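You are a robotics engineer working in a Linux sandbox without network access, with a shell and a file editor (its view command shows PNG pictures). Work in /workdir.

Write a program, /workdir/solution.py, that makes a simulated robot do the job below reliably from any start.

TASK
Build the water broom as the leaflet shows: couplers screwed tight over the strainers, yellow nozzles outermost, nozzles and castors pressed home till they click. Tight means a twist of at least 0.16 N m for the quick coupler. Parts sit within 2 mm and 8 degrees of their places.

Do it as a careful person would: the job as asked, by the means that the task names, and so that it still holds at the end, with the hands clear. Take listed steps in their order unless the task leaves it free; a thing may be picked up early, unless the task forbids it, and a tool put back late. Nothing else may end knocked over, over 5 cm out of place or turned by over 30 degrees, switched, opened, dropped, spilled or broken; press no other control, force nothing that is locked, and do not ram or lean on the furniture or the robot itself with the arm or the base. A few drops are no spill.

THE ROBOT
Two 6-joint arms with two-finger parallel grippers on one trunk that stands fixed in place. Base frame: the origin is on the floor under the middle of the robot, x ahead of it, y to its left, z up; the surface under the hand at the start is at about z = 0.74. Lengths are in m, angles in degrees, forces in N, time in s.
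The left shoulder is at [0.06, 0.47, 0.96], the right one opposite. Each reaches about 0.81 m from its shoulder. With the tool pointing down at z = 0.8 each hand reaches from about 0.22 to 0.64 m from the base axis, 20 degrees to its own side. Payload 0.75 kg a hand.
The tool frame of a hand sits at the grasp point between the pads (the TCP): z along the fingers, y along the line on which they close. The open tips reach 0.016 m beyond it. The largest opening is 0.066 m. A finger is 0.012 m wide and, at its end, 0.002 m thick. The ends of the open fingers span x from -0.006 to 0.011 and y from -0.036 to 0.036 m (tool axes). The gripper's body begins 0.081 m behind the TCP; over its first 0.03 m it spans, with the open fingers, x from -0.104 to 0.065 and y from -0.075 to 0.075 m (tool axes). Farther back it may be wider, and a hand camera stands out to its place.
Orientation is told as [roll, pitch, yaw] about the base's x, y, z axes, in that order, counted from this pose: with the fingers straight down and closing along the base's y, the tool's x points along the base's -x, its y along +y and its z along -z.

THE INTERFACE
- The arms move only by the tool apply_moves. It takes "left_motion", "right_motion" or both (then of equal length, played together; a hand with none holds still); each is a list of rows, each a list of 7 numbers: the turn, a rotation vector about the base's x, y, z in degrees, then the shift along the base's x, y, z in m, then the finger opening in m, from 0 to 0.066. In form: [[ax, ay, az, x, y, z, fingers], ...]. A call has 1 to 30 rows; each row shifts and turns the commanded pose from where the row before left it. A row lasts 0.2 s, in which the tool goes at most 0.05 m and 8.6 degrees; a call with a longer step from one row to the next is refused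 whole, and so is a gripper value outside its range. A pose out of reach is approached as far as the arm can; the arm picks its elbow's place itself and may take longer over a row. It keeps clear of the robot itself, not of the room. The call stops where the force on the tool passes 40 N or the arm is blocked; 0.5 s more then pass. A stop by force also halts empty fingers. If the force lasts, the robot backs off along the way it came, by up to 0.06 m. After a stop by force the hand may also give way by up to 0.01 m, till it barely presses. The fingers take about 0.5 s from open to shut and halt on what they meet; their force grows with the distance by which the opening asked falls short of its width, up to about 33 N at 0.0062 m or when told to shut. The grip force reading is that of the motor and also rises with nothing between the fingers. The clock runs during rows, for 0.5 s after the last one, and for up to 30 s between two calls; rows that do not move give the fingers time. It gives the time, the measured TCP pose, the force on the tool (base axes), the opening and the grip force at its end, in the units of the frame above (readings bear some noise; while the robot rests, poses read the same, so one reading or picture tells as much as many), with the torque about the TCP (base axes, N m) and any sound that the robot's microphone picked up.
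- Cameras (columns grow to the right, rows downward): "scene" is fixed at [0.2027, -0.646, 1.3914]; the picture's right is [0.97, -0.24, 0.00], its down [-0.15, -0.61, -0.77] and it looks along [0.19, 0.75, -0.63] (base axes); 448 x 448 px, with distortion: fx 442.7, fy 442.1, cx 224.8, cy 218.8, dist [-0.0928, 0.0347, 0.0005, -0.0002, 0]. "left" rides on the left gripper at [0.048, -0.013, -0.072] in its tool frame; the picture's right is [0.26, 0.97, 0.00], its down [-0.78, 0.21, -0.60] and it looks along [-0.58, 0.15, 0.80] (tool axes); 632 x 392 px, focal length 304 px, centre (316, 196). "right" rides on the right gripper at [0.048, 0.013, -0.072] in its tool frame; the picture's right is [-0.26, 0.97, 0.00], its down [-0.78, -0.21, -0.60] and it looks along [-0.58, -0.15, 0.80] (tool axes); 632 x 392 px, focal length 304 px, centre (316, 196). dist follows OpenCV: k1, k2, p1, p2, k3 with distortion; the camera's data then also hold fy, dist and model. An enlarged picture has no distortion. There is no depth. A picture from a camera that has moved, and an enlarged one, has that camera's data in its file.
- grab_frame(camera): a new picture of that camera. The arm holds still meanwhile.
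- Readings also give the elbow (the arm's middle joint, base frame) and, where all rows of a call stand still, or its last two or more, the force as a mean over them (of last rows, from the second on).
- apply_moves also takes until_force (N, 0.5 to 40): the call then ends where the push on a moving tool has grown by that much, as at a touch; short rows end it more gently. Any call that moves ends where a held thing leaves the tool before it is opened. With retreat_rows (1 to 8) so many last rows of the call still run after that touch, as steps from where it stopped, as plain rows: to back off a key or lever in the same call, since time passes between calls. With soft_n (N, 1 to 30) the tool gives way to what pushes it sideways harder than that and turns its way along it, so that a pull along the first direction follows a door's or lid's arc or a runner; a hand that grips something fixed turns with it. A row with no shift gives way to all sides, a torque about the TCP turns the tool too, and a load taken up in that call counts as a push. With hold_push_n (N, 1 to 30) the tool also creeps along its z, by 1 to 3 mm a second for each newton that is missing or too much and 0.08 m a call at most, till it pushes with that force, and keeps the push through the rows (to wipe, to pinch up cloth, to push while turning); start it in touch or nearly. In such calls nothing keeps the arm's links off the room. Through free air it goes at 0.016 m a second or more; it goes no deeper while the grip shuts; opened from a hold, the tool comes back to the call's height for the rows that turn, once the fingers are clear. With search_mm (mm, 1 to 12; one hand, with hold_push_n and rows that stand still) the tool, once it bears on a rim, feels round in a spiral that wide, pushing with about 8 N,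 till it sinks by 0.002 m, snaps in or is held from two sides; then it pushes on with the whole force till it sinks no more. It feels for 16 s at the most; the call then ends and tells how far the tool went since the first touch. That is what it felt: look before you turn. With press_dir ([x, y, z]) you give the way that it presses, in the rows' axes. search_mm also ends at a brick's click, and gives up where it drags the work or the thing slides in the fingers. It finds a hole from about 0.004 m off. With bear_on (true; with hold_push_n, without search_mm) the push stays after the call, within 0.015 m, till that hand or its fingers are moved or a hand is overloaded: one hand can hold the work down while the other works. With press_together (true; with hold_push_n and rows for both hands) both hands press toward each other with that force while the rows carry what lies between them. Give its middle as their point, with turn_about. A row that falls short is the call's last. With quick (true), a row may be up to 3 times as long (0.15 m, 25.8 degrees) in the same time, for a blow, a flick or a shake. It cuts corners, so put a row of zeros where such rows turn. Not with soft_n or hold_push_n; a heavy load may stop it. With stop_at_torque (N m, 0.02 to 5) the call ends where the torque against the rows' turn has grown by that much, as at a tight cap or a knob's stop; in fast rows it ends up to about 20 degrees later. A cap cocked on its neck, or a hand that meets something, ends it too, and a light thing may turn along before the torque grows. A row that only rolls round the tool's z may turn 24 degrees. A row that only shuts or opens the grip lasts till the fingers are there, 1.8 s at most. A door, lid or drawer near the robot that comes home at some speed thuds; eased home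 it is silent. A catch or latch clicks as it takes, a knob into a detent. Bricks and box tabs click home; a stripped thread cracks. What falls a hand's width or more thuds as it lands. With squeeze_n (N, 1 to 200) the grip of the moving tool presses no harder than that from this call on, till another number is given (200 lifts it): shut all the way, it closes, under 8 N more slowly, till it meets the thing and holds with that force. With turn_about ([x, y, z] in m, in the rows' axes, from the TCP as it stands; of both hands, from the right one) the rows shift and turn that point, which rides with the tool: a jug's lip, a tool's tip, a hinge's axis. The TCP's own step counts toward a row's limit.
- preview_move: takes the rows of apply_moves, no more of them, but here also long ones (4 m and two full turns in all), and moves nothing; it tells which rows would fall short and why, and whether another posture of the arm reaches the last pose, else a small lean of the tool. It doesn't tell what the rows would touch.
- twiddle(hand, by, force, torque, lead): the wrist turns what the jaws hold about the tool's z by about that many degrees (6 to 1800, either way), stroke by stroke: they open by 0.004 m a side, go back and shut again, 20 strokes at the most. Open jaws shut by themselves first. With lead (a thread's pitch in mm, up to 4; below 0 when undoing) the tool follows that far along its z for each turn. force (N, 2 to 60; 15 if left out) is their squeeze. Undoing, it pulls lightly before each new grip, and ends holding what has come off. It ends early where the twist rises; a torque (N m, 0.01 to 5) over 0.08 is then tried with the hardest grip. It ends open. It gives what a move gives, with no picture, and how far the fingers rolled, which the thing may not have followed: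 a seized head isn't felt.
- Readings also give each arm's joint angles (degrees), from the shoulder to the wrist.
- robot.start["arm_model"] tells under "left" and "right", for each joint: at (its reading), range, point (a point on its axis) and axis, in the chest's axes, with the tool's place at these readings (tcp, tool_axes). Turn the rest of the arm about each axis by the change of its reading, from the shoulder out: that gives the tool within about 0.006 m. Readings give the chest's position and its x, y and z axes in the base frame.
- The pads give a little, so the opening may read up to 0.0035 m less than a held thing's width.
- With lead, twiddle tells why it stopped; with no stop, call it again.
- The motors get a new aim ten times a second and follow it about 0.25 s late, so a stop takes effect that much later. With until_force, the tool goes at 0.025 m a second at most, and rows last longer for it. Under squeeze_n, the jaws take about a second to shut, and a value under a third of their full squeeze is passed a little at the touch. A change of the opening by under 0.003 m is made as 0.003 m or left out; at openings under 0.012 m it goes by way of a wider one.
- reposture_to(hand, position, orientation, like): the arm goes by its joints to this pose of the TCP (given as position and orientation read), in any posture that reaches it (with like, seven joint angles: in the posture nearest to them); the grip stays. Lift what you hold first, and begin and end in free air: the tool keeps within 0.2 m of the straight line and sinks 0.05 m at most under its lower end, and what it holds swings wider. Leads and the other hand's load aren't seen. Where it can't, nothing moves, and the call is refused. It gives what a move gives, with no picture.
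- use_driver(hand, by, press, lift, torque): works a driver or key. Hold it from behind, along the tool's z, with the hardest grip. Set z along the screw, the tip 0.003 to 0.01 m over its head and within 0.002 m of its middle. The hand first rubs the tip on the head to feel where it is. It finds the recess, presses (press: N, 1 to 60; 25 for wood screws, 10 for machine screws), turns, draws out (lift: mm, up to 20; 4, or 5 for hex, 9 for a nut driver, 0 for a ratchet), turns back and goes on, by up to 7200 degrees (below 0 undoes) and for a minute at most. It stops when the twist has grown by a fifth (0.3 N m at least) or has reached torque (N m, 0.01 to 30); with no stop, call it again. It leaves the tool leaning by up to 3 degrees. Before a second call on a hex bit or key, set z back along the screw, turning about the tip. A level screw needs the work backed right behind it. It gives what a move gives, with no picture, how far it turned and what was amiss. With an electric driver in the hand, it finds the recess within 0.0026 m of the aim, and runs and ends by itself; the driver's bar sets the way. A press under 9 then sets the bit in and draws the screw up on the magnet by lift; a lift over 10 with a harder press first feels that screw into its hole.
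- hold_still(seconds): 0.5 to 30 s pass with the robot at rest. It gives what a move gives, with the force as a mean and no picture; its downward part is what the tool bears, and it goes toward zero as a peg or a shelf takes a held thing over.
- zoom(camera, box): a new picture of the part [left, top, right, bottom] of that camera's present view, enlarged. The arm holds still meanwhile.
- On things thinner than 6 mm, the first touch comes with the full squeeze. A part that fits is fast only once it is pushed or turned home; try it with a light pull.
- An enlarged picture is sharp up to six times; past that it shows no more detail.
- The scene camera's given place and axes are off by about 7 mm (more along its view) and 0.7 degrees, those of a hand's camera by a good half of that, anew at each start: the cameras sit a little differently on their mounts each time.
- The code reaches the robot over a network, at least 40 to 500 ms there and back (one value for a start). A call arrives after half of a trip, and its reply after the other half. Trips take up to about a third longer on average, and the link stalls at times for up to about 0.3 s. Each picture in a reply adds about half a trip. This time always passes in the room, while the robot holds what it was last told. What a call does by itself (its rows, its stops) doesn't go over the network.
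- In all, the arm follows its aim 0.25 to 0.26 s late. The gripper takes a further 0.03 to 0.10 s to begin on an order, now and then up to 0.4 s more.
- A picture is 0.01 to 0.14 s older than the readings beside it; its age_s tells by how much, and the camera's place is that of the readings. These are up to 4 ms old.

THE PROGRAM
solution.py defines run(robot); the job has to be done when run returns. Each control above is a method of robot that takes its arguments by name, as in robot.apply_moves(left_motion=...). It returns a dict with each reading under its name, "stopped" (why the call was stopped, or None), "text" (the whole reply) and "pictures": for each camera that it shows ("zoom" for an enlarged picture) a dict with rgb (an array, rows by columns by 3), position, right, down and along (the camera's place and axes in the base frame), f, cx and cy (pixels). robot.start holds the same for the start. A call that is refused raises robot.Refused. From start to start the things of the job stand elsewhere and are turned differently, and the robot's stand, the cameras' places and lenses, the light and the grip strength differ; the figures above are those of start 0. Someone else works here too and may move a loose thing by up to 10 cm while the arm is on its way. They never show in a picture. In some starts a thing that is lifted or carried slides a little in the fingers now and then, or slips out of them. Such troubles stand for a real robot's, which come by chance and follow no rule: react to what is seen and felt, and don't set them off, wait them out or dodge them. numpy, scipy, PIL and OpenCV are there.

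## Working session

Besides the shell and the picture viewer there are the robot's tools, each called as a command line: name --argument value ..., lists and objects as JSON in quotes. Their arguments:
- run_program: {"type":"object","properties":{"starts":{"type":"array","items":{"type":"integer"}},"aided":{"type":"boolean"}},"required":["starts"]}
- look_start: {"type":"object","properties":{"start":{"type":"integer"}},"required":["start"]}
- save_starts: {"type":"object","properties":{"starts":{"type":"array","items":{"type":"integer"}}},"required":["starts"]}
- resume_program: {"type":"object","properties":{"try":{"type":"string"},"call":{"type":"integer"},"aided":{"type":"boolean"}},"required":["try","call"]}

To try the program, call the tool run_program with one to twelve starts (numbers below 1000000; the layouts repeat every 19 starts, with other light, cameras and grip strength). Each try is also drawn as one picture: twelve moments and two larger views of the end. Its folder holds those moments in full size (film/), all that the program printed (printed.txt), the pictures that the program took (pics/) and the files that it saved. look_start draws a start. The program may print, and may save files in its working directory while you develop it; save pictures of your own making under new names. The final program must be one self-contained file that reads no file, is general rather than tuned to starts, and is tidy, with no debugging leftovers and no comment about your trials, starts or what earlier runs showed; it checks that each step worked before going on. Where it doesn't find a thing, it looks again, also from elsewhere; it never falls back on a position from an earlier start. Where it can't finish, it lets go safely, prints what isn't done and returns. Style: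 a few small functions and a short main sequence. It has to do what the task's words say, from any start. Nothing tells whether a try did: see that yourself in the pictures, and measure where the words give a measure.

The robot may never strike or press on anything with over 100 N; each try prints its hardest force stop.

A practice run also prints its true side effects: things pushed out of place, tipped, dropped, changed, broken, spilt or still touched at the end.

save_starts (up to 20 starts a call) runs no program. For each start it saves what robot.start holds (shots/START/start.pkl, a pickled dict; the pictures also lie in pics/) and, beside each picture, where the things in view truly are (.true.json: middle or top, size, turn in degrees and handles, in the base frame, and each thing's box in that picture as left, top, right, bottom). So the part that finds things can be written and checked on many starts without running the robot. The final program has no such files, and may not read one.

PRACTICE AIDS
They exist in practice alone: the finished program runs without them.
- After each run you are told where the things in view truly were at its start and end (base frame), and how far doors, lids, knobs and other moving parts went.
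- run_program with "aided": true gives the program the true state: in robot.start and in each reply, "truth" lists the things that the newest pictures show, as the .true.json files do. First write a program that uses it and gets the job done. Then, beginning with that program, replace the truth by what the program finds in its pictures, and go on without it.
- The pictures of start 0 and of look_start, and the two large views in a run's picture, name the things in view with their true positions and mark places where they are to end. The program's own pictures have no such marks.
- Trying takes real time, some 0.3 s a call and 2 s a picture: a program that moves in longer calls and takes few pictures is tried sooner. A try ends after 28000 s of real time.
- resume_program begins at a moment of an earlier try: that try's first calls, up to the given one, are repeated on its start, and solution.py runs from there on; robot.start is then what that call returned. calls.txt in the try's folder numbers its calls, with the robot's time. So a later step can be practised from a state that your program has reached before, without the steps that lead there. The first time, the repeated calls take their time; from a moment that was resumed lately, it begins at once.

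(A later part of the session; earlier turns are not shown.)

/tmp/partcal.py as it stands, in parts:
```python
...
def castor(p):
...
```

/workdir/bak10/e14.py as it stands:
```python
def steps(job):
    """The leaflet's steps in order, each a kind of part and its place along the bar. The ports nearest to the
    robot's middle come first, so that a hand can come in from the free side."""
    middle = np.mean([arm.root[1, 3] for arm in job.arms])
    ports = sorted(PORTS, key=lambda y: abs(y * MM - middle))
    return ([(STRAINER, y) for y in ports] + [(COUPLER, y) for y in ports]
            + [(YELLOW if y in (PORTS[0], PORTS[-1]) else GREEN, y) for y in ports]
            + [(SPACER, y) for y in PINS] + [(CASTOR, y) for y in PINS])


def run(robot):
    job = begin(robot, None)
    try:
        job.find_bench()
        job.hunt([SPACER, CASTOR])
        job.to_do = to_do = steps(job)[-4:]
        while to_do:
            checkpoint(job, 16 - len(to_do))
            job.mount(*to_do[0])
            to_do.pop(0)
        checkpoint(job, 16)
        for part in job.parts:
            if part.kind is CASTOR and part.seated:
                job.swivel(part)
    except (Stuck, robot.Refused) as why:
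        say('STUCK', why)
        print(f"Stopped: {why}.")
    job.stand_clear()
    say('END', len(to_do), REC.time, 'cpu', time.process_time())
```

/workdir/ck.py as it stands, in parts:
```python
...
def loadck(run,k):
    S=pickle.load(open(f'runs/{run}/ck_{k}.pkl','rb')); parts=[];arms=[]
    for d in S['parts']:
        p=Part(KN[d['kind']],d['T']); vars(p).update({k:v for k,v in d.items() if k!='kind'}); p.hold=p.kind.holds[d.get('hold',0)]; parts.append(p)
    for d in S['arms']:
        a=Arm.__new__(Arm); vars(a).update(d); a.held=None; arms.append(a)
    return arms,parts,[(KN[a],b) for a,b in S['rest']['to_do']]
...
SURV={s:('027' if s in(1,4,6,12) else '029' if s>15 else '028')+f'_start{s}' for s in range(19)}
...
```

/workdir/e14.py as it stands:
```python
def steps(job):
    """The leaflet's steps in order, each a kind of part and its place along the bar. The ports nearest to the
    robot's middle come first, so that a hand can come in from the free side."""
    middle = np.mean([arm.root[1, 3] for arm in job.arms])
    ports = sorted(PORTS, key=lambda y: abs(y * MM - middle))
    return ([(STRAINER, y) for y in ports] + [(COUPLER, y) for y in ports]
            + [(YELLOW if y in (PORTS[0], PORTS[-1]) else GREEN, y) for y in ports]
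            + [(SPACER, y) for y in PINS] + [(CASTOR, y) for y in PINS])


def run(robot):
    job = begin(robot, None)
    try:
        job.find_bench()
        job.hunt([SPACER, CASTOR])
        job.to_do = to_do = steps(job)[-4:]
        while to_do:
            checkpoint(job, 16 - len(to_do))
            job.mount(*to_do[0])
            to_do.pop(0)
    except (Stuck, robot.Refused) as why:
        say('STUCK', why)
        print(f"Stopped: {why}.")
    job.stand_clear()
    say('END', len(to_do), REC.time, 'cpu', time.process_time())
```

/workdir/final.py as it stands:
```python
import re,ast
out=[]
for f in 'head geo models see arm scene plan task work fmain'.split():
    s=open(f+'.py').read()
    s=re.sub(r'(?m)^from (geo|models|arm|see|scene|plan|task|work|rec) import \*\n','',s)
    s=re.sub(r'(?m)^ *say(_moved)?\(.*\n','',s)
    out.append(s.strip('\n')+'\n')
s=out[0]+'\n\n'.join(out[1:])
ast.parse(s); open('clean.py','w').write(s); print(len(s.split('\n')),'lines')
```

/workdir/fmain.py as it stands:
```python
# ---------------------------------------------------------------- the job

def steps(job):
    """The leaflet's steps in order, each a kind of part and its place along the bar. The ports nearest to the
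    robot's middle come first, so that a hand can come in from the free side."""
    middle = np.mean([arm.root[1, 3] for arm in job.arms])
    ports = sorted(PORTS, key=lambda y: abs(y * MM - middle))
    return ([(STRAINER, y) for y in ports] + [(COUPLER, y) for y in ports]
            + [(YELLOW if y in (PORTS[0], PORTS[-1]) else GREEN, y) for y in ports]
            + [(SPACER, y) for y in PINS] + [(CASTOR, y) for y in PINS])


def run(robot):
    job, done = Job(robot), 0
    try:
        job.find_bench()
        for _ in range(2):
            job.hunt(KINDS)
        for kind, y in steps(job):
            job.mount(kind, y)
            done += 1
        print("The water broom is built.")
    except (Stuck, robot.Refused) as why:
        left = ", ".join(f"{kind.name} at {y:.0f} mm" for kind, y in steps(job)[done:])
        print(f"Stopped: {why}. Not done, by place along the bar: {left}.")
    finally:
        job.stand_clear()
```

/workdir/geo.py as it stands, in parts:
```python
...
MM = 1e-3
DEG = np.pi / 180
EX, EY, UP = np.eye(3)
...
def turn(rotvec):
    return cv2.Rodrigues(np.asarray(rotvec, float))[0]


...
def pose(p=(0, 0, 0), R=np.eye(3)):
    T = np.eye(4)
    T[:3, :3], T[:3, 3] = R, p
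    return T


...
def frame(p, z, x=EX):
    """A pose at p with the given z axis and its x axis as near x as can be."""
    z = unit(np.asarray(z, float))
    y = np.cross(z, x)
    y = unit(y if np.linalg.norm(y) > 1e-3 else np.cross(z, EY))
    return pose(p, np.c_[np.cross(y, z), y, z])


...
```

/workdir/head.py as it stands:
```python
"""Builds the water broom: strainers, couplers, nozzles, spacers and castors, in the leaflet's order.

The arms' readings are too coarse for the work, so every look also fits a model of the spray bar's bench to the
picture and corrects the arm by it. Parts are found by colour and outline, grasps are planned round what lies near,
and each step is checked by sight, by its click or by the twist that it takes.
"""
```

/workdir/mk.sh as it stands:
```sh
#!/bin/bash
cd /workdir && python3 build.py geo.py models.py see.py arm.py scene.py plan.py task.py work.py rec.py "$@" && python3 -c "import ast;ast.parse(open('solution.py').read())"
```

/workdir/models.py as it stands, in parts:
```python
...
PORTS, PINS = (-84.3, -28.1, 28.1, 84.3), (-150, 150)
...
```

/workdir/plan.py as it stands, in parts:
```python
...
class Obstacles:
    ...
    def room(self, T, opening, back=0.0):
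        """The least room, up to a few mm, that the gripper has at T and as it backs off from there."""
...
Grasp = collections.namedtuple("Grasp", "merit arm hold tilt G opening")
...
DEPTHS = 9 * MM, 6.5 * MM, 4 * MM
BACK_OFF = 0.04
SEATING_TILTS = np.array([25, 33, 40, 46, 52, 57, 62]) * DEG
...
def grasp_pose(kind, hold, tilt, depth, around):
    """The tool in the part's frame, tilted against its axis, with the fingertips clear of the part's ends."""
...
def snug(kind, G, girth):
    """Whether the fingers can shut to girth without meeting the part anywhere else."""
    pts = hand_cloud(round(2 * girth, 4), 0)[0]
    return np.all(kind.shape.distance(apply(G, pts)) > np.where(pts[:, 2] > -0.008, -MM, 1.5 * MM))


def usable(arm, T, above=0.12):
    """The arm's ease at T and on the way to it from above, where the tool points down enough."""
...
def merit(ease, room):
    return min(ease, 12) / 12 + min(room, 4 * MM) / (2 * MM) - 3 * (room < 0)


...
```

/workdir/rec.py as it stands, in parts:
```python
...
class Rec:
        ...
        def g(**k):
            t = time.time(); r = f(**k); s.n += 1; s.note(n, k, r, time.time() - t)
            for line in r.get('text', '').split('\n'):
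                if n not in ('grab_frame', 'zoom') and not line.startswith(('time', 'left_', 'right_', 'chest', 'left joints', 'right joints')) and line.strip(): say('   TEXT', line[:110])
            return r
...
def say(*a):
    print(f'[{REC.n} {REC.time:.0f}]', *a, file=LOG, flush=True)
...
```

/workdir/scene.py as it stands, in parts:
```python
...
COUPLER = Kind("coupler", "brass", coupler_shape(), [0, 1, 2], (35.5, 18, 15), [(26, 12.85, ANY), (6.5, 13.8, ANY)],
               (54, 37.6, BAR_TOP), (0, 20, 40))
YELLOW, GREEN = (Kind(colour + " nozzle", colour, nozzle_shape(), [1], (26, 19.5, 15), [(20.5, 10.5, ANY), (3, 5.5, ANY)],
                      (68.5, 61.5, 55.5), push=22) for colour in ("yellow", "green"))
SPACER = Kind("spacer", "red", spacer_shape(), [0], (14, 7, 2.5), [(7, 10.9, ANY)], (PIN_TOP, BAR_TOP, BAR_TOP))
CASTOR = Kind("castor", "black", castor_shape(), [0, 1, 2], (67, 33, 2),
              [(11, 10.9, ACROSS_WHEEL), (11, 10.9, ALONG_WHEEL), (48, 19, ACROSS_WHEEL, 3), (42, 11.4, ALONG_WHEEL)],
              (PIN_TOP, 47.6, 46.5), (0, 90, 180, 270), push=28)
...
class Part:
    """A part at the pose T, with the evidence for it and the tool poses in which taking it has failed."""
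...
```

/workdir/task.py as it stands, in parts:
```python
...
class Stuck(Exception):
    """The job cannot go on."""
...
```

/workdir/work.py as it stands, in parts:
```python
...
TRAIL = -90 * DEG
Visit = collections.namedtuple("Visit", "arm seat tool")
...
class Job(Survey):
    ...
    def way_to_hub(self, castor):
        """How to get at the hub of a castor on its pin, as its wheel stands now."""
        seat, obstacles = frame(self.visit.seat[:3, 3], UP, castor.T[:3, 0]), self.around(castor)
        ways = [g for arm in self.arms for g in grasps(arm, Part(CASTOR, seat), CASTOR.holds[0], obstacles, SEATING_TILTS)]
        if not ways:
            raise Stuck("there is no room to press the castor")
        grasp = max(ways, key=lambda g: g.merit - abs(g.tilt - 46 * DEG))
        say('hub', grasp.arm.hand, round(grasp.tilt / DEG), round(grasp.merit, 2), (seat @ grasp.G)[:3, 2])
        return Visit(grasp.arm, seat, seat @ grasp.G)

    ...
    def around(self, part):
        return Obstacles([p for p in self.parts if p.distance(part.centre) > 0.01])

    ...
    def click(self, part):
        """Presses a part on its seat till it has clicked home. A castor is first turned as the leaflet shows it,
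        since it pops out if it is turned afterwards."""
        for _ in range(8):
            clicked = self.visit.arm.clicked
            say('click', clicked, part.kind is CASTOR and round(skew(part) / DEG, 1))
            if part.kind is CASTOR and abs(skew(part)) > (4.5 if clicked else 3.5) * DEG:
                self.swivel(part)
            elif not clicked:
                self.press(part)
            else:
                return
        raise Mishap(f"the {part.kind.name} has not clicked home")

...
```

```bash
cd /workdir && mkdir -p bak11 && cp geo.py models.py see.py arm.py scene.py plan.py task.py work.py rec.py main.py head.py fmain.py solution.py bak11/ && python3 - <<'E'
s=open('plan.py').read()
s+='''

def hub_grasps(arms, seat, obstacles):
    """The grasps to press a castor at seat by its hub. The squarer the better, as fingers that come askew turn it."""
    hold = CASTOR.holds[0]
    for arm, side, tilt, askew in itertools.product(arms, (0, np.pi), SEATING_TILTS, np.arange(-21, 22, 3) * DEG):
        G, opening = grasp_pose(CASTOR, hold, tilt, DEPTHS[0], hold.side + side + askew), 2 * hold.girth + 9 * MM
        ease = usable(arm, seat @ G, 0.05)
        if ease > 0 and snug(CASTOR, G, hold.girth):
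            worth = merit(ease, obstacles.room(seat @ G, opening, BACK_OFF)) - 4 * abs(askew) - abs(tilt - 46 * DEG)
            yield Grasp(worth, arm, hold, tilt, G, opening)
'''
open('plan.py','w').write(s)
s=open('work.py').read()
a=s.index('        seat, obstacles = frame(self.visit.seat[:3, 3], UP, castor.T[:3, 0]), self.around(castor)')
b=s.index("        say('hub'")
s=s[:a]+'''        seat = frame(self.visit.seat[:3, 3], UP, castor.T[:3, 0])
        grasp = max(hub_grasps(self.arms, seat, self.around(castor)), key=lambda g: g.merit, default=None)
        if grasp is None:
            raise Stuck("there is no room to press the castor")
'''+s[b:]
s=s.replace("say('hub', grasp.arm.hand, round(grasp.tilt / DEG), round(grasp.merit, 2), (seat @ grasp.G)[:3, 2])","say('hub', grasp.arm.hand, round(grasp.tilt / DEG), round(grasp.merit, 2), 'head', round(np.arctan2(*(seat @ grasp.G)[1::-1, 2]) / DEG), 'ease', round(usable(grasp.arm, seat @ grasp.G, 0.05), 1))")
s=s.replace("(4.5 if clicked else 3.5)","(6 if clicked else 3.5)")
open('work.py','w').write(s)
E
cat ck.py; cat > t55.py <<'E'
from ck import *
import work,time
work.say=lambda *a: print(*a)
for s in sorted(SURV):
    arms,parts,todo=loadck(SURV[s],0)
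    for y in PINS:
        job=Job.__new__(Job); job.arms=arms
        job.parts=[Part(k,pose((0,yy*MM,k.home))) for k in (COUPLER,GREEN) for yy in PORTS]+[Part(SPACER,pose((0,yy*MM,SPACER.home))) for yy in PINS]+[Part(CASTOR,pose((0,-y*MM,CASTOR.home),turn(UP*TRAIL)))]
        c=Part(CASTOR,pose((0,y*MM,CASTOR.rest),turn(UP*TRAIL))); job.visit=Visit(None,c.T,None)
        t=time.time(); print(s,y,end=' '); job.way_to_hub(c)
print(time.time()-t)
E
export OMP_NUM_THREADS=1 OPENBLAS_NUM_THREADS=1; python3 t55.py
```

```text
from work import *
import pickle,time,sys
np.set_printoptions(linewidth=200,suppress=True,precision=1)
KN={k.name:k for k in KINDS}
def loadck(run,k):
    S=pickle.load(open(f'runs/{run}/ck_{k}.pkl','rb')); parts=[];arms=[]
    for d in S['parts']:
        p=Part(KN[d['kind']],d['T']); vars(p).update({k:v for k,v in d.items() if k!='kind'}); p.hold=p.kind.holds[d.get('hold',0)]; parts.append(p)
    for d in S['arms']:
        a=Arm.__new__(Arm); vars(a).update(d); a.held=None; arms.append(a)
    return arms,parts,[(KN[a],b) for a,b in S['rest']['to_do']]
import glob,json
from mont import load
TN={'jet strainer':STRAINER,'quick coupler':COUPLER,'yellow nozzle':YELLOW,'green nozzle':GREEN,'height spacer':SPACER,'swivel castor':CASTOR}
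SURV={s:('027' if s in(1,4,6,12) else '029' if s>15 else '028')+f'_start{s}' for s in range(19)}
def truth(s):
    out={}
    for f in glob.glob(f'shots/{s}/pics/*.true.json'):
        for t in json.load(open(f))['things']: out[(t['name'],tuple(t['centre']))]=t
    return list(out.values())
def origin(arms):
    g=np.mean([a.shoulder-a.root[:3,3] for a in arms],0)
    return np.array([0.55+0.05*round((g[0]-0.55)/0.05),-0.005+0.05*round((g[1]+0.005)/0.05),0.74])
0 -150 hub right 57 2.81 head 0 ease 23.3
0 150 hub left 57 2.81 head 0 ease 22.7
1 -150 hub right 57 2.81 head 0 ease 13.0
1 150 hub left 57 2.81 head 0 ease 27.1
2 -150 hub right 57 2.81 head 0 ease 16.9
2 150 hub left 57 2.81 head 0 ease 26.7
3 -150 hub right 57 2.81 head 0 ease 23.3
3 150 hub left 57 2.81 head 0 ease 23.5
4 -150 hub right 57 2.81 head 0 ease 24.0
4 150 hub left 57 2.81 head 0 ease 23.0
5 -150 hub right 57 2.21 head 0 ease 4.9
5 150 hub left 57 2.81 head 0 ease 17.9
6 -150 hub right 57 2.81 head 0 ease 14.3
6 150 hub left 57 2.81 head 0 ease 23.8
7 -150 hub right 57 2.81 head 0 ease 24.5
7 150 hub left 57 2.81 head 0 ease 23.0
8 -150 hub right 57 2.09 head 0 ease 3.4
8 150 hub left 57 2.81 head 0 ease 18.0
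9 -150 hub right 57 2.81 head 0 ease 12.8
9 150 hub left 57 2.81 head 0 ease 24.6
10 -150 hub right 57 2.81 head 0 ease 19.0
10 150 hub left 57 2.81 head 0 ease 27.2
11 -150 hub right 57 2.81 head 0 ease 22.8
11 150 hub left 57 2.81 head 0 ease 22.9
12 -150 hub right 57 2.81 head 0 ease 20.1
12 150 hub left 57 2.81 head 0 ease 27.6
13 -150 hub right 57 2.81 head 0 ease 23.4
13 150 hub left 57 2.81 head 0 ease 22.7
14 -150 hub right 57 2.81 head 0 ease 23.9
14 150 hub left 57 2.81 head 0 ease 23.0
15 -150 hub right 57 2.81 head 0 ease 22.9
15 150 hub left 57 2.81 head 0 ease 12.8
16 -150 hub right 57 2.81 head 0 ease 24.1
16 150 hub left 57 2.81 head 0 ease 22.8
17 -150 hub right 57 2.81 head 0 ease 18.9
17 150 hub left 57 2.81 head 0 ease 26.8
18 -150 hub right 57 2.81 head 0 ease 24.1
18 150 hub left 57 2.81 head 0 ease 23.6
0.1715984344482422
```

```bash
cd /workdir && sed -i 's/ - 4 \* abs(askew) - abs(tilt - 46 \* DEG)/ - 4 * abs(askew) + 3 * tilt/' plan.py && export OMP_NUM_THREADS=1 OPENBLAS_NUM_THREADS=1; python3 t55.py | awk '$2==-150 || $5!=62'; grep -h "move castor" runs/043*/say.txt | grep "direct True" | sed 's/.*\(left\|right\)/\1/' | cut -c1-14 | sort | uniq -c
```

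```text
0 -150 hub right 62 6.25 head 0 ease 21.8
1 -150 hub right 62 6.23 head 0 ease 11.8
2 -150 hub right 62 6.25 head 0 ease 15.7
3 -150 hub right 62 6.25 head 0 ease 21.8
4 -150 hub right 62 6.25 head 0 ease 22.5
5 -150 hub right 62 5.58 head 0 ease 4.0
6 -150 hub right 62 6.25 head 0 ease 13.3
7 -150 hub right 62 6.25 head 0 ease 22.9
8 -150 hub right 62 5.46 head 0 ease 2.6
9 -150 hub right 62 6.22 head 0 ease 11.6
10 -150 hub right 62 6.25 head 0 ease 17.7
11 -150 hub right 62 6.25 head 0 ease 21.3
12 -150 hub right 62 6.25 head 0 ease 18.6
13 -150 hub right 62 6.25 head 0 ease 21.9
14 -150 hub right 62 6.25 head 0 ease 22.3
15 -150 hub right 62 6.25 head 0 ease 21.5
16 -150 hub right 62 6.25 head 0 ease 22.6
17 -150 hub right 62 6.25 head 0 ease 17.6
18 -150 hub right 62 6.25 head 0 ease 22.6
0.18003010749816895
      1 left tilt 52 d
      5 left tilt 57 d
      9 left tilt 62 d
      9 right tilt 57 
      3 right tilt 62 
```

```bash
cd /workdir && ./mk.sh e14.py
```

```text
(no output)
```

run_program --starts '[5,8,103,100,98,102]'

```text
start 5: the program ran to its end; ended at 532 s after 256 calls; force stops 0; side effects: none; picture: runs/044_start5/film.png
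truly, at the start (base frame, m): jet strainer middle [0.474, 0.006, 0.75], turned 1.0 degrees; jet strainer middle [0.47, 0.072, 0.75], turned 62.0 degrees; jet strainer middle [0.492, 0.288, 0.75], turned 36.0 degrees; jet strainer middle [0.547, -0.091, 0.75], turned 5.0 degrees; height spacer middle [0.42, 0.332, 0.764], turned -19.0 degrees; height spacer middle [0.406, 0.241, 0.764], turned -9.0 degrees; quick coupler middle [0.341, 0.269, 0.753], turned -43.0 degrees; quick coupler middle [0.469, 0.424, 0.753], turned -95.0 degrees; quick coupler middle [0.394, -0.023, 0.77], turned 136.0 degrees; quick coupler middle [0.43, 0.136, 0.753], turned -149.0 degrees; yellow nozzle middle [0.283, 0.333, 0.75], turned 126.0 degrees; green nozzle middle [0.491, 0.225, 0.75], turned 28.0 degrees; green nozzle middle [0.307, -0.023, 0.75], turned -143.0 degrees; yellow nozzle middle [0.301, 0.083, 0.75], turned -108.0 degrees; swivel castor middle [0.502, 0.352, 0.752], turned -86.0 degrees; swivel castor middle [0.302, 0.032, 0.752], turned 24.0 degrees
truly, at the end (base frame, m): jet strainer middle [0.474, 0.006, 0.75], turned 1.0 degrees; jet strainer middle [0.47, 0.072, 0.75], turned 62.0 degrees; jet strainer middle [0.492, 0.288, 0.75], turned 36.0 degrees; jet strainer middle [0.547, -0.091, 0.75], turned 5.0 degrees; height spacer middle [0.55, 0.296, 0.781], turned -75.0 degrees; height spacer middle [0.55, -0.005, 0.781], turned -6.0 degrees; quick coupler middle [0.341, 0.269, 0.753], turned -43.0 degrees; quick coupler middle [0.469, 0.424, 0.753], turned -95.0 degrees; quick coupler middle [0.394, -0.023, 0.77], turned 136.0 degrees; quick coupler middle [0.43, 0.136, 0.753], turned -149.0 degrees; yellow nozzle middle [0.283, 0.333, 0.75], turned 126.0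 degrees; green nozzle middle [0.491, 0.225, 0.75], turned 28.0 degrees; green nozzle middle [0.307, -0.023, 0.75], turned -143.0 degrees; yellow nozzle middle [0.301, 0.083, 0.75], turned -108.0 degrees; swivel castor middle [0.55, -0.008, 0.822], turned -92.0 degrees; swivel castor middle [0.55, 0.292, 0.822], turned -89.0 degrees
Trying again: the castor lies otherwise than it was seen.

start 8: the program ran to its end; ended at 535 s after 245 calls; force stops 0; side effects: none; picture: runs/044_start8/film.png
truly, at the start (base frame, m): jet strainer middle [0.329, 0.091, 0.75], turned -51.0 degrees; jet strainer middle [0.586, 0.382, 0.75], turned 49.0 degrees; jet strainer middle [0.484, 0.146, 0.75], turned 102.0 degrees; jet strainer middle [0.536, 0.366, 0.75], turned 145.0 degrees; height spacer middle [0.436, 0.429, 0.747], turned 43.0 degrees; height spacer middle [0.306, 0.244, 0.747], turned 16.0 degrees; quick coupler middle [0.482, 0.278, 0.753], turned 9.0 degrees; quick coupler middle [0.294, 0.026, 0.753], turned -178.0 degrees; quick coupler middle [0.319, 0.172, 0.753], turned -149.0 degrees; quick coupler middle [0.349, -0.061, 0.753], turned -101.0 degrees; yellow nozzle middle [0.481, -0.006, 0.75], turned -28.0 degrees; green nozzle middle [0.477, 0.341, 0.75], turned 55.0 degrees; green nozzle middle [0.356, 0.034, 0.75], turned -54.0 degrees; yellow nozzle middle [0.286, -0.036, 0.75], turned 31.0 degrees; swivel castor middle [0.414, 0.124, 0.763], turned 160.0 degrees; swivel castor middle [0.384, 0.188, 0.769], turned 131.0 degrees
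truly, at the end (base frame, m): jet strainer middle [0.329, 0.091, 0.75], turned -51.0 degrees; jet strainer middle [0.586, 0.382, 0.75], turned 49.0 degrees; jet strainer middle [0.484, 0.146, 0.75], turned 102.0 degrees; jet strainer middle [0.536, 0.366, 0.75], turned 145.0 degrees; height spacer middle [0.551, -0.005, 0.781], turned -67.0 degrees; height spacer middle [0.551, 0.295, 0.781], turned 124.0 degrees; quick coupler middle [0.482, 0.278, 0.753], turned 9.0 degrees; quick coupler middle [0.294, 0.026, 0.753], turned -178.0 degrees; quick coupler middle [0.319, 0.172, 0.753], turned -149.0 degrees; quick coupler middle [0.349, -0.061, 0.753], turned -101.0 degrees; yellow nozzle middle [0.481, -0.006, 0.75], turned -28.0 degrees; green nozzle middle [0.477, 0.341, 0.75], turned 55.0 degrees; green nozzle middle [0.356, 0.034, 0.75], turned -54.0 degrees; yellow nozzle middle [0.286, -0.036, 0.75], turned 31.0 degrees; swivel castor middle [0.551, 0.292, 0.822], turned -89.0 degrees; swivel castor middle [0.55, -0.008, 0.822], turned -91.0 degrees
Trying again: the castor is no longer where it was.

start 103: the program ran to its end; ended at 487 s after 243 calls; force stops 0; side effects: none; picture: runs/044_start103/film.png
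truly, at the start (base frame, m): jet strainer middle [0.329, 0.091, 0.75], turned -51.0 degrees; jet strainer middle [0.586, 0.382, 0.75], turned 49.0 degrees; jet strainer middle [0.484, 0.146, 0.75], turned 102.0 degrees; jet strainer middle [0.536, 0.366, 0.75], turned 145.0 degrees; height spacer middle [0.436, 0.429, 0.747], turned 43.0 degrees; height spacer middle [0.306, 0.244, 0.747], turned 16.0 degrees; quick coupler middle [0.482, 0.278, 0.753], turned 9.0 degrees; quick coupler middle [0.294, 0.026, 0.753], turned -178.0 degrees; quick coupler middle [0.319, 0.172, 0.753], turned -149.0 degrees; quick coupler middle [0.349, -0.061, 0.753], turned -101.0 degrees; yellow nozzle middle [0.481, -0.006, 0.75], turned -28.0 degrees; green nozzle middle [0.477, 0.341, 0.75], turned 55.0 degrees; green nozzle middle [0.356, 0.034, 0.75], turned -54.0 degrees; yellow nozzle middle [0.286, -0.036, 0.75], turned 31.0 degrees; swivel castor middle [0.414, 0.124, 0.763], turned 160.0 degrees; swivel castor middle [0.384, 0.188, 0.769], turned 131.0 degrees
truly, at the end (base frame, m): jet strainer middle [0.329, 0.091, 0.75], turned -51.0 degrees; jet strainer middle [0.586, 0.382, 0.75], turned 49.0 degrees; jet strainer middle [0.484, 0.146, 0.75], turned 102.0 degrees; jet strainer middle [0.536, 0.366, 0.75], turned 145.0 degrees; height spacer middle [0.55, 0.295, 0.781], turned -112.0 degrees; height spacer middle [0.55, -0.005, 0.781], turned -130.0 degrees; quick coupler middle [0.482, 0.278, 0.753], turned 9.0 degrees; quick coupler middle [0.294, 0.026, 0.753], turned -178.0 degrees; quick coupler middle [0.319, 0.172, 0.753], turned -149.0 degrees; quick coupler middle [0.349, -0.061, 0.753], turned -101.0 degrees; yellow nozzle middle [0.481, -0.006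, 0.75], turned -28.0 degrees; green nozzle middle [0.477, 0.341, 0.75], turned 55.0 degrees; green nozzle middle [0.356, 0.034, 0.75], turned -54.0 degrees; yellow nozzle middle [0.286, -0.036, 0.75], turned 31.0 degrees; swivel castor middle [0.55, 0.292, 0.822], turned -90.0 degrees; swivel castor middle [0.55, -0.008, 0.822], turned -89.0 degrees

start 100: the program ran to its end; ended at 466 s after 251 calls; force stops 0; side effects: none; picture: runs/044_start100/film.png
truly, at the start (base frame, m): jet strainer middle [0.474, 0.006, 0.75], turned 1.0 degrees; jet strainer middle [0.47, 0.072, 0.75], turned 62.0 degrees; jet strainer middle [0.492, 0.287, 0.75], turned 36.0 degrees; jet strainer middle [0.547, -0.091, 0.75], turned 5.0 degrees; height spacer middle [0.42, 0.332, 0.764], turned -19.0 degrees; height spacer middle [0.406, 0.241, 0.764], turned -9.0 degrees; quick coupler middle [0.341, 0.269, 0.753], turned -43.0 degrees; quick coupler middle [0.469, 0.424, 0.753], turned -95.0 degrees; quick coupler middle [0.394, -0.023, 0.77], turned 136.0 degrees; quick coupler middle [0.43, 0.136, 0.753], turned -149.0 degrees; yellow nozzle middle [0.283, 0.332, 0.75], turned 126.0 degrees; green nozzle middle [0.492, 0.225, 0.75], turned 28.0 degrees; green nozzle middle [0.307, -0.023, 0.75], turned -143.0 degrees; yellow nozzle middle [0.301, 0.083, 0.75], turned -108.0 degrees; swivel castor middle [0.502, 0.352, 0.752], turned -86.0 degrees; swivel castor middle [0.302, 0.031, 0.752], turned 24.0 degrees
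truly, at the end (base frame, m): jet strainer middle [0.474, 0.006, 0.75], turned 1.0 degrees; jet strainer middle [0.47, 0.072, 0.75], turned 62.0 degrees; jet strainer middle [0.492, 0.287, 0.75], turned 36.0 degrees; jet strainer middle [0.547, -0.091, 0.75], turned 5.0 degrees; height spacer middle [0.55, 0.295, 0.781], turned 124.0 degrees; height spacer middle [0.55, -0.005, 0.781], turned 16.0 degrees; quick coupler middle [0.341, 0.269, 0.753], turned -43.0 degrees; quick coupler middle [0.469, 0.424, 0.753], turned -95.0 degrees; quick coupler middle [0.394, -0.023, 0.77], turned 136.0 degrees; quick coupler middle [0.43, 0.136, 0.753], turned -149.0 degrees; yellow nozzle middle [0.283, 0.332, 0.75], turned 126.0 degrees; green nozzle middle [0.492, 0.225, 0.75], turned 28.0 degrees; green nozzle middle [0.307, -0.023, 0.75], turned -143.0 degrees; yellow nozzle middle [0.301, 0.083, 0.75], turned -108.0 degrees; swivel castor middle [0.551, 0.292, 0.822], turned -89.0 degrees; swivel castor middle [0.551, -0.008, 0.822], turned -89.0 degrees

start 98: the program ran to its end; ended at 427 s after 220 calls; force stops 0; side effects: none; picture: runs/044_start98/film.png
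truly, at the start (base frame, m): jet strainer middle [0.314, -0.2, 0.75], turned -70.0 degrees; jet strainer middle [0.492, 0.089, 0.75], turned -176.0 degrees; jet strainer middle [0.482, 0.274, 0.75], turned 74.0 degrees; jet strainer middle [0.27, 0.041, 0.75], turned 10.0 degrees; height spacer middle [0.484, 0.177, 0.747], turned -72.0 degrees; height spacer middle [0.481, -0.064, 0.747], turned 85.0 degrees; quick coupler middle [0.383, 0.234, 0.753], turned 150.0 degrees; quick coupler middle [0.304, -0.141, 0.753], turned 119.0 degrees; quick coupler middle [0.492, -0.125, 0.753], turned -24.0 degrees; quick coupler middle [0.331, -0.076, 0.753], turned 56.0 degrees; yellow nozzle middle [0.272, -0.023, 0.75], turned -178.0 degrees; green nozzle middle [0.327, 0.228, 0.75], turned 163.0 degrees; green nozzle middle [0.526, -0.229, 0.75], turned -152.0 degrees; yellow nozzle middle [0.474, -0.007, 0.75], turned -101.0 degrees; swivel castor middle [0.422, -0.004, 0.752], turned 82.0 degrees; swivel castor middle [0.403, -0.092, 0.769], turned -90.0 degrees
truly, at the end (base frame, m): jet strainer middle [0.314, -0.2, 0.75], turned -70.0 degrees; jet strainer middle [0.492, 0.089, 0.75], turned -176.0 degrees; height spacer middle [0.55, 0.144, 0.781], turned -111.0 degrees; height spacer middle [0.55, -0.156, 0.781], turned 116.0 degrees; quick coupler middle [0.383, 0.234, 0.753], turned 150.0 degrees; quick coupler middle [0.304, -0.141, 0.753], turned 119.0 degrees; quick coupler middle [0.492, -0.125, 0.753], turned -24.0 degrees; quick coupler middle [0.331, -0.076, 0.753], turned 56.0 degrees; yellow nozzle middle [0.272, -0.023, 0.75], turned -178.0 degrees; green nozzle middle [0.327, 0.228, 0.75], turned 163.0 degrees; green nozzle middle [0.526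, -0.229, 0.75], turned -152.0 degrees; yellow nozzle middle [0.474, -0.007, 0.75], turned -101.0 degrees; swivel castor middle [0.55, 0.141, 0.822], turned -88.0 degrees; swivel castor middle [0.55, -0.159, 0.822], turned -89.0 degrees; scrap dish middle [0.385, 0.38, 0.752], turned -90.0 degrees; new piston middle [0.545, 0.395, 0.79], turned -90.0 degrees

start 102: the program ran to its end; ended at 522 s after 238 calls; force stops 0; side effects: none; picture: runs/044_start102/film.png
truly, at the start (base frame, m): jet strainer middle [0.305, 0.095, 0.75], turned -178.0 degrees; jet strainer middle [0.338, 0.099, 0.75], turned 37.0 degrees; jet strainer middle [0.306, -0.247, 0.75], turned -165.0 degrees; jet strainer middle [0.506, -0.197, 0.75], turned 63.0 degrees; height spacer middle [0.492, 0.092, 0.747], turned -13.0 degrees; height spacer middle [0.303, -0.054, 0.747], turned -166.0 degrees; quick coupler middle [0.483, 0.199, 0.753], turned -83.0 degrees; quick coupler middle [0.479, -0.098, 0.753], turned 180.0 degrees; quick coupler middle [0.396, 0.182, 0.769], turned -50.0 degrees; quick coupler middle [0.332, -0.089, 0.753], turned 180.0 degrees; yellow nozzle middle [0.48, 0.053, 0.75], turned 132.0 degrees; green nozzle middle [0.278, 0.032, 0.75], turned 38.0 degrees; green nozzle middle [0.283, -0.165, 0.75], turned -144.0 degrees; yellow nozzle middle [0.542, -0.251, 0.75], turned 141.0 degrees; swivel castor middle [0.453, 0.25, 0.752], turned -121.0 degrees; swivel castor middle [0.395, -0.182, 0.769], turned 112.0 degrees
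truly, at the end (base frame, m): jet strainer middle [0.305, 0.095, 0.75], turned -178.0 degrees; jet strainer middle [0.506, -0.197, 0.75], turned 63.0 degrees; height spacer middle [0.55, 0.145, 0.781], turned -21.0 degrees; height spacer middle [0.549, -0.156, 0.781], turned -57.0 degrees; quick coupler middle [0.483, 0.199, 0.753], turned -83.0 degrees; quick coupler middle [0.479, -0.098, 0.753], turned 180.0 degrees; yellow nozzle middle [0.542, -0.251, 0.75], turned 141.0 degrees; swivel castor middle [0.55, 0.142, 0.822], turned -91.0 degrees; swivel castor middle [0.55, -0.158, 0.822], turned -90.0 degrees; adjusting knob middle [0.505, 0.53, 0.853], turned -90.0 degrees; scrap dish middle [0.385, 0.38, 0.752], turned -90.0 degrees; new piston middle [0.545, 0.395, 0.79], turned -90.0 degrees
Trying again: the castor lies otherwise than it was seen.
```

```bash
cd /workdir && grep -h "hub\| click \|TEXT.*\(snap\|pop\)" runs/044*/say.txt | cut -c1-90 | head -90; python3 final.py; awk 'length>120{print FILENAME":"FNR": "length}' head.py geo.py models.py see.py arm.py scene.py plan.py task.py fmain.py; awk 'length>120 && !/say\(/{print FILENAME":"FNR": "length}' work.py
```

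```text
[103 186] click False 177.6
[118 214] click False -95.7
[133 240] click False -12.3
[148 263] click False -0.2
[148 263] hub right 62 5.64 head 0 ease 4.8
[161 286]    TEXT heard: snap
[165 290] click True -0.9
[204 376] click False 178.4
[217 399] click False -92.8
[232 426] click False -1.1
[232 426] hub left 62 6.25 head 1 ease 12.6
[246 454]    TEXT heard: snap
[250 458] click True -1.5
[105 228] click False -178.6
[120 259] click False 92.7
[133 288] click False -1.7
[133 288] hub right 62 6.25 head 2 ease 23.3
[148 326]    TEXT heard: snap
[152 330] click True 1.3
[190 413] click False 179.8
[204 441] click False -91.0
[218 471] click False -2.4
[218 471] hub left 62 6.25 head 2 ease 21.1
[233 508]    TEXT heard: snap
[237 513] click True 0.5
[99 215] click False 179.5
[115 247] click False -90.2
[128 272] click False -42.9
[141 294] click False -0.5
[141 294] hub right 62 5.54 head 1 ease 3.5
[156 322]    TEXT heard: snap
[160 325] click True 0.2
[197 399] click False -178.7
[210 423] click False -89.3
[224 448] click False -0.3
[224 448] hub left 62 6.25 head 0 ease 12.8
[238 475]    TEXT heard: snap
[242 480] click True -0.7
[108 233] click False 178.2
[124 266] click False -97.3
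[138 296] click False -51.7
[154 327] click False 1.6
[154 327] hub right 62 5.58 head -2 ease 4.0
[169 354]    TEXT heard: snap
[173 358] click True 1.7
[209 437] click False 179.3
[223 461] click False -89.7
[236 487] click False -0.7
[236 487] hub left 62 6.16 head 1 ease 10.9
[251 520]    TEXT heard: snap
[255 524] click True -0.3
[93 193] click False -177.1
[107 227] click False 138.2
[121 252] click False 93.7
[135 281] click False 0.8
[135 281] hub left 62 5.5 head -1 ease 3.0
[150 317]    TEXT heard: snap
[154 321] click True 0.2
[200 441] click False 179.6
[213 468] click False -89.1
[227 495] click False -2.0
[227 495] hub left 62 6.25 head 2 ease 15.2
[240 522]    TEXT heard: snap
[244 527] click True -1.9
[91 196] click False -175.9
[105 220] click False 94.7
[118 245] click False -1.4
[118 245] hub right 62 6.25 head 1 ease 22.1
[131 273]    TEXT heard: snap
[135 277] click True 0.1
[174 341] click False 179.9
[187 364] click False -90.8
[200 386] click False -0.8
[200 386] hub left 62 6.25 head 1 ease 21.6
[215 416]    TEXT heard: snap
[219 420] click True -2.3
1872 lines
models.py:82: 122
see.py:34: 121
arm.py:14: 126
arm.py:125: 122
arm.py:201: 125
scene.py:40: 122
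scene.py:176: 125
scene.py:213: 124
plan.py:121: 127
plan.py:159: 122
plan.py:304: 125
plan.py:306: 122
plan.py:310: 121
task.py:106: 124
task.py:109: 139
task.py:115: 121
work.py:77: 128
work.py:94: 125
work.py:247: 123
```

```bash
cd /workdir && cat geo.py see.py
```

```text
import collections
import functools
import itertools
import re

import cv2
import numpy as np
from scipy.spatial import ConvexHull
from scipy.spatial.transform import Rotation

MM = 1e-3
DEG = np.pi / 180
EX, EY, UP = np.eye(3)


# ---------------------------------------------------------------- rigid poses (4 x 4 matrices)

def unit(v):
    return v / np.maximum(np.linalg.norm(v, axis=-1, keepdims=True), 1e-12)


def turn(rotvec):
    return cv2.Rodrigues(np.asarray(rotvec, float))[0]


def rotvec(R):
    return Rotation.from_matrix(R).as_rotvec()


def angle(a, b):
    return np.arccos(np.clip(np.dot(unit(a), unit(b)), -1, 1))


def pose(p=(0, 0, 0), R=np.eye(3)):
    T = np.eye(4)
    T[:3, :3], T[:3, 3] = R, p
    return T


def inv(T):
    return pose(-T[:3, :3].T @ T[:3, 3], T[:3, :3].T)


def apply(T, pts):
    return np.asarray(pts) @ T[:3, :3].T + T[:3, 3]


def shifted(T, d):
    return pose(T[:3, 3] + d, T[:3, :3])


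def nudged(T, x):
    """T turned by x[:3] about its own origin and shifted by x[3:], both in the outer axes."""
    return pose(T[:3, 3] + x[3:], turn(x[:3]) @ T[:3, :3])


def gap(A, B):
    """The nudge that takes B to A."""
    return np.r_[rotvec(A[:3, :3] @ B[:3, :3].T), A[:3, 3] - B[:3, 3]]


def about(point, rv):
    """The rotation rv about a point."""
    R = turn(rv)
    return pose(point - R @ point, R)


def frame(p, z, x=EX):
    """A pose at p with the given z axis and its x axis as near x as can be."""
    z = unit(np.asarray(z, float))
    y = np.cross(z, x)
    y = unit(y if np.linalg.norm(y) > 1e-3 else np.cross(z, EY))
    return pose(p, np.c_[np.cross(y, z), y, z])


def heading(a):
    return np.array([np.cos(a), np.sin(a), 0.0])


# ---------------------------------------------------------------- shapes

def circle(r, z, n=24, at=(0, 0), phase=0.0):
    a = phase + np.arange(n) * 2 * np.pi / n
    return np.c_[at[0] + r * np.cos(a), at[1] + r * np.sin(a), np.full(n, z)]


class Shape:
    """Convex solids, and the edges by which they are known in a picture. Built in mm, kept in m."""

    def __init__(self, step=1.5):
        self.step = step
        self.solids, self.corners, self.tubes = [], [], []
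        self.pts, self.dirs = np.zeros((0, 3)), np.zeros((0, 3))

    def solid(self, corners):
        corners = np.asarray(corners, float) * MM
        self.solids.append(np.unique(ConvexHull(corners).equations.round(7), axis=0))
        self.corners.append(corners)
        return self

    def mark(self, pts, dirs):
        self.pts, self.dirs = np.r_[self.pts, pts * MM], np.r_[self.dirs, unit(dirs)]
        return self

    def line(self, a, b, n=None):
        a, b = np.array(a, float), np.array(b, float)
        n = n or max(2, round(np.linalg.norm(b - a) / self.step))
        return self.mark(a + np.outer((np.arange(n) + 0.5) / n, b - a), np.tile(b - a, (n, 1)))

    def ring(self, r, z, at=(0, 0), T=np.eye(4)):
        n = max(16, round(2 * np.pi * r / self.step))
        return self.mark(apply(T, circle(r, z, n, at)), circle(1, 0, n, phase=np.pi / 2) @ T[:3, :3].T)

    def lathe(self, profile, rings=(), at=(0, 0), T=np.eye(4)):
        """A convex turned solid with the profile [(r, z), ...]; rings are the (r, z) of its sharp edges."""
        self.solid(apply(T, np.vstack([circle(r, z, 20, at) for r, z in profile])))
        for (r0, z0), (r1, z1) in zip(profile, profile[1:]):
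            if r0 == r1:
                self.tubes.append((*apply(T, [(*at, z0), (*at, z1)]) * MM, r0 * MM))
        for r, z in rings:
            self.ring(r, z, at, T)
        return self

    def prism(self, bottom, top, rims=(0, 1), sides=True):
        bottom, top = np.array(bottom, float), np.array(top, float)
        self.solid(np.r_[bottom, top])
        for i in range(len(top)):
            for k in rims:
                self.line((bottom, top)[k][i - 1], (bottom, top)[k][i])
            if sides:
                self.line(bottom[i], top[i])
        return self

    def box(self, xs, ys, zs, **kw):
        plan = [(xs[0], ys[0]), (xs[1], ys[0]), (xs[1], ys[1]), (xs[0], ys[1])]
        return self.prism(*([(*c, z) for c in plan] for z in zs), **kw)

    def edges(self, eye):
        """Points and directions of the sharp edges and of the outlines seen from eye."""
        pts, dirs = [self.pts], [self.dirs]
        for a, b, r in self.tubes:
            axis, n = unit(b - a), max(2, round(np.linalg.norm(b - a) / MM / self.step))
            out = eye - a - axis * ((eye - a) @ axis)
            cos = r / max(np.linalg.norm(out), 1e-9)
            if cos < 0.9:
                for side in (-1, 1):
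                    rim = r * (cos * unit(out) + side * np.sqrt(1 - cos * cos) * np.cross(axis, unit(out)))
                    pts.append(a + rim + np.outer((np.arange(n) + 0.5) / n, b - a))
                    dirs.append(np.tile(axis, (n, 1)))
        return np.vstack(pts), np.vstack(dirs)

    def hides(self, pts, eye, grow=-0.1 * MM):
        """Which points lie behind a solid, seen from eye."""
        hidden = np.zeros(len(pts), bool)
        for planes in self.solids:
            start = planes[:, :3] @ eye + planes[:, 3] - grow
            rate = (pts - eye) @ planes[:, :3].T
            t = -start / np.where(np.abs(rate) < 1e-12, 1e-12, rate)
            enter = np.where(rate < 0, t, 0).max(1)
            hidden |= enter < np.where(rate >= 0, t, 1).min(1).clip(None, 1)
        return hidden

    def distance(self, pts):
        """Roughly how far each point is from the shape; below 0 inside."""
        return np.min([(pts @ p[:, :3].T + p[:, 3]).max(1) for p in self.solids], axis=0)


# ---------------------------------------------------------------- pictures and edge fitting

class Picture:
    """A pinhole picture; its camera frame has x to the right, y down and z along the view."""

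    def __init__(self, data):
        self.rgb, self.f, self.centre = np.asarray(data["rgb"]), data["f"], np.array([data["cx"], data["cy"]]) - 0.5
        axes = Rotation.from_matrix(np.c_[data["right"], data["down"], data["along"]]).as_matrix()
        self.read = pose(data["position"], axes)
        self.size = np.array(self.rgb.shape[1::-1])
        self.smooth = cv2.GaussianBlur(self.rgb.astype(np.float32), (0, 0), 0.8)
        self.nearest = None

    def project(self, pts):
        return self.centre + self.f * pts[..., :2] / np.maximum(pts[..., 2:], 1e-3)

    def ray(self, uv):
        uv = (np.asarray(uv, float) - self.centre) / self.f
        return np.concatenate([uv, np.ones_like(uv[..., :1])], -1)

    def inside(self, uv, border=3):
        return ((uv > border) & (uv < self.size - 1 - border)).all(-1)

    def sample(self, uv, image=None):
        flat = uv.reshape(len(uv), -1, 2).astype(np.float32)
        out = cv2.remap(self.smooth if image is None else image, flat, None, cv2.INTER_LINEAR,
                        borderMode=cv2.BORDER_REPLICATE)
        return out.reshape(uv.shape[:-1] + out.shape[2:])

    def nearest_edges(self):
        """For eight directions and every pixel, the nearest edge pixel of about that direction."""
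        if self.nearest is None:
            gx, gy = (cv2.Sobel(np.sqrt(self.smooth + 8) * 20, cv2.CV_32F, *d) for d in ((1, 0), (0, 1)))
            best = np.argmax(gx * gx + gy * gy, 2)[..., None]
            gx, gy = (np.take_along_axis(g, best, 2)[..., 0] for g in (gx, gy))
            edge = cv2.Canny(gx.astype(np.int16), gy.astype(np.int16), 20, 40, L2gradient=True) > 0
            way = np.arctan2(gy, gx) * 8 / np.pi
            self.nearest = np.full((8, *edge.shape, 2), -999, np.int16)
            for k in range(8):
                mask = edge & (np.abs((way - k + 4) % 8 - 4) < 0.9)
                if mask.any():
                    labels = cv2.distanceTransformWithLabels((~mask).astype(np.uint8), cv2.DIST_L2, 3,
                                                             labelType=cv2.DIST_LABEL_PIXEL)[1]
                    self.nearest[k] = np.argwhere(mask)[:, ::-1][labels - 1]
        return self.nearest


class Trace:
    """The visible edge points of posed shapes in one picture, and how they move with a nudge about pivot."""

    def __init__(self, pic, things, pivot, screens=(), spacing=3.0):
        pts, dirs, steps = [], [], []
        for shape, T in things:
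            p, d = shape.edges(inv(T)[:3, 3])
            pts.append(apply(T, p))
            dirs.append(d @ T[:3, :3].T)
            steps.append(np.full(len(p), shape.step * MM))
        pts, dirs, steps = np.vstack(pts), np.vstack(dirs), np.concatenate(steps)
        uv = pic.project(pts)
        along = pic.project(pts + dirs * steps[:, None]) - uv
        dense = np.cumsum(np.minimum(np.linalg.norm(along, axis=1) / spacing, 1)) // 1
        keep = np.flatnonzero((np.diff(dense, prepend=0) > 0) & pic.inside(uv) & (pts[:, 2] > 0.02))
        for shape, T, grow in [(*t, -0.1 * MM) for t in things] + list(screens):
            keep = keep[~shape.hides(apply(inv(T), pts[keep]), inv(T)[:3, 3], grow)]
        self.pic, self.pts, self.uv = pic, pts[keep], uv[keep]
        self.along = unit(along[keep])
        self.normal = self.along[:, ::-1] * [-1, 1]
        moves = np.concatenate([np.cross(np.eye(3)[:, None], self.pts - pivot),
                                np.broadcast_to(np.eye(3)[:, None], (3, len(keep), 3))])
        depth = self.pts[:, 2:]
        self.flow = (pic.f * (moves[..., :2] - moves[..., 2:] * self.pts[:, :2] / depth) / depth).transpose(1, 2, 0)
        self.rate = np.einsum("nc,nck->nk", self.normal, self.flow)

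    def chamfer(self, xs):
        """For a batch of nudges: the way across to the nearest like edge, and the distance to it."""
        uv = self.uv + np.einsum("nck,mk->mnc", self.flow, xs, optimize=True)
        cell = np.clip(np.rint(uv).astype(int), 0, self.pic.size - 1)
        way = np.rint(np.arctan2(self.normal[:, 1], self.normal[:, 0]) * 8 / np.pi).astype(int) % 8
        d = self.pic.nearest_edges()[way, cell[..., 1], cell[..., 0]] - uv
        return (d * self.normal).sum(2), np.sqrt((d * d).sum(2))

    def peaks(self, reach):
        """Places and strengths of the edges that cross each point's normal within reach pixels."""
        offsets = np.arange(-reach - 2, reach + 3)
        strip = (self.uv[:, None, None] + offsets[:, None, None] * self.normal[:, None, None]
                 + np.array([-1.5, 0, 1.5])[:, None] * self.along[:, None, None])
        colour = np.sqrt(self.pic.sample(strip) + 8).mean(2) * 20
        slope = np.linalg.norm(colour[:, 2:] - colour[:, :-2], axis=2) / 2
        before, mid, after = slope[:, :-2], slope[:, 1:-1], slope[:, 2:]
        fine = (after - before) / np.maximum(2 * (2 * mid - before - after), 1e-6)
        return offsets[2:-2] + fine.clip(-0.5, 0.5), ((mid >= before) & (mid > after)) * mid ** 2 / (mid ** 2 + 30)


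def search(trace, spread, tries=120):
    """The nudge within about spread (a 6 x k matrix of standard deviations) that lays the trace on edges."""
    rate = trace.rate @ spread
    z = np.random.default_rng(0).normal(size=(tries, spread.shape[1]))
    z[0] = 0
    for sigma in (8, 8, 6, 5, 4, 3, 3, 2, 2, 1.5):
        across, far = trace.chamfer(z @ spread.T)
        w = 0.05 / sigma ** 2 / (1 + (far / sigma) ** 2) ** 2
        H = (w[:, None] * rate.T) @ rate + np.eye(z.shape[1])
        z += np.linalg.solve(H, ((w * across) @ rate - z)[..., None])[..., 0]
    far = trace.chamfer(z @ spread.T)[1]
    return spread @ z[np.argmax(np.exp(-far ** 2 / 4.5).sum(1) - 0.004 * len(rate) * (z * z).sum(1))]


def polish(traces, spread, so_far, reach):
    """Sub-pixel fit. Gives the nudge, the share of points that found an edge, and the fit's information."""
    rate = np.vstack([t.rate for t in traces])
    places, strength = (np.vstack(v) for v in zip(*(t.peaks(reach) for t in traces)))
    A, z0, z = rate @ spread, np.linalg.pinv(spread) @ so_far, np.zeros(spread.shape[1])
    for sigma in np.geomspace(reach / 2, 0.8, 8):
        miss = places - (A @ z)[:, None]
        like = strength * np.exp(-0.5 * (miss / sigma) ** 2)
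        share = like / (like.sum(1, keepdims=True) + 0.15)
        w = share.sum(1) * 0.2 / sigma ** 2
        z += np.linalg.solve((A.T * w) @ A + np.eye(len(z)), A.T @ (share * miss).sum(1) * 0.2 / sigma ** 2 - z - z0)
    found = (strength * (np.abs(places - (A @ z)[:, None]) < 1.5)).max(1)
    return spread @ z, found.mean(), (rate.T * w) @ rate
from models import *


def spread(turning, shifting):
    return np.diag(np.r_[np.ones(3) * turning * DEG, np.ones(3) * shifting * MM])


def fit(pics, things, T, freedom, screens=(), rough=True, reaches=(6, 3)):
    """Fits things, posed relative to T in the camera's frame, to the pictures' edges.
    Gives the pose, the share of edge points that were found, their number, and the fit's information."""
    def traces(x):
        moved = nudged(T, x)
        found = [Trace(pic, [(s, moved @ A) for s, A in things], moved[:3, 3], screens) for pic in pics]
        return [t for t in found if len(t.uv) >= 10]

    x, share, information = np.zeros(6), 0.0, np.zeros((6, 6))
    for reach in [None] * rough + list(reaches):
        seen = traces(x)
        if not seen:
            return T, 0.0, 0, information
        if reach is None:
            x = search(seen[-1], freedom)
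        else:
            step, share, information = polish(seen, freedom, x, reach)
            x = x + step
    return nudged(T, x), share, sum(len(t.uv) for t in seen), information


def find_mount(pic, told, opening):
    """Where the camera truly sits on the gripper, from its view of the black fingertips.
    Gives the share of their edge points that were found, and the camera's pose."""
    shape, T = fingers_shape(opening), inv(told)
    trace = Trace(pic, [(shape, T)], np.zeros(3))
    inward = pic.sample(trace.uv[:, None] + 2 * trace.normal[:, None], outline(pic, shape.corners, T).astype(np.float32))
    outward = trace.normal * np.where(inward > 0.5, -3, 3)
    across = np.arange(-14, 14, 0.7)
    shifts = np.array(list(itertools.product(across, across, np.arange(-22, 22, 1.5)))) * MM
    light, scores = np.log(pic.smooth.max(2) + 10), []
    for some in np.array_split(shifts, 16):
        uv = pic.project(trace.pts + some[:, None])
        scores.append((pic.sample(uv + outward, light) - pic.sample(uv - outward, light)).clip(-0.7, 0.7).mean(1))
    T, share, _, _ = fit([pic], [(shape, np.eye(4))], shifted(T, shifts[np.argmax(np.concatenate(scores))]),
                         spread(0.1, 3), rough=False, reaches=(3, 3))
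    return share, inv(T)


def likeliest(pic, camera, shape, poses, shifts, free, count, sigma=3.0):
    """Of the poses, each moved by each of the shifts, so many unlike ones that lie best on the picture's edges.
    free marks the pixels that the fingers do not hide."""
    found = []
    for T in poses:
        eye = apply(inv(T), camera[:3, 3])
        pts, dirs = shape.edges(eye)
        keep = np.arange(0, len(pts), len(pts) // 500 + 1)
        keep = keep[~shape.hides(pts[keep], eye)]
        seen = inv(camera) @ T
        pts, dirs = apply(seen, pts[keep]), dirs[keep] @ seen[:3, :3].T
        along = pic.project(pts + dirs * MM) - pic.project(pts)
        way = np.rint(np.arctan2(along[:, 0], -along[:, 1]) * 8 / np.pi).astype(int) % 8
        uv = pic.project(pts + (shifts @ camera[:3, :3])[:, None])
        u, v = np.moveaxis(np.clip(np.rint(uv).astype(int), 0, pic.size - 1), 2, 0)
        far = ((pic.nearest_edges()[way, v, u] - uv) ** 2).sum(2)
        score = ((np.exp(-far / (2 * sigma ** 2)) - 0.3) * (free[v, u] & pic.inside(uv))).mean(1)
        found += [(score[k], shifted(T, shifts[k])) for k in np.argsort(-score)[:5 * count]]
    best = []
    for score, T in sorted(found, key=lambda f: -f[0]):
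        if len(best) < count and all(np.abs(gap(T, B) / spread(25, 15).diagonal()).max() > 1 for B in best):
            best.append(T)
    return best


def outline(pic, solids, T, grow=0):
    """The pixels that convex solids, posed by T in the camera's frame, cover."""
    mask = np.zeros(pic.rgb.shape[:2], np.uint8)
    for corners in solids:
        pts = apply(T, corners)
        if pts[:, 2].max() > 0.01:
            hull = cv2.convexHull(np.rint(pic.project(pts).clip(-2e4, 2e4)).astype(np.int32))
            cv2.fillConvexPoly(mask, hull, 1)
    return cv2.dilate(mask, np.ones((2 * grow + 1,) * 2, np.uint8)) > 0


def grid(xs, ys, step):
    x, y = np.meshgrid(np.arange(*xs, step), np.arange(*ys, step))
    return np.c_[x.ravel(), y.ravel(), 0 * x.ravel()]
```

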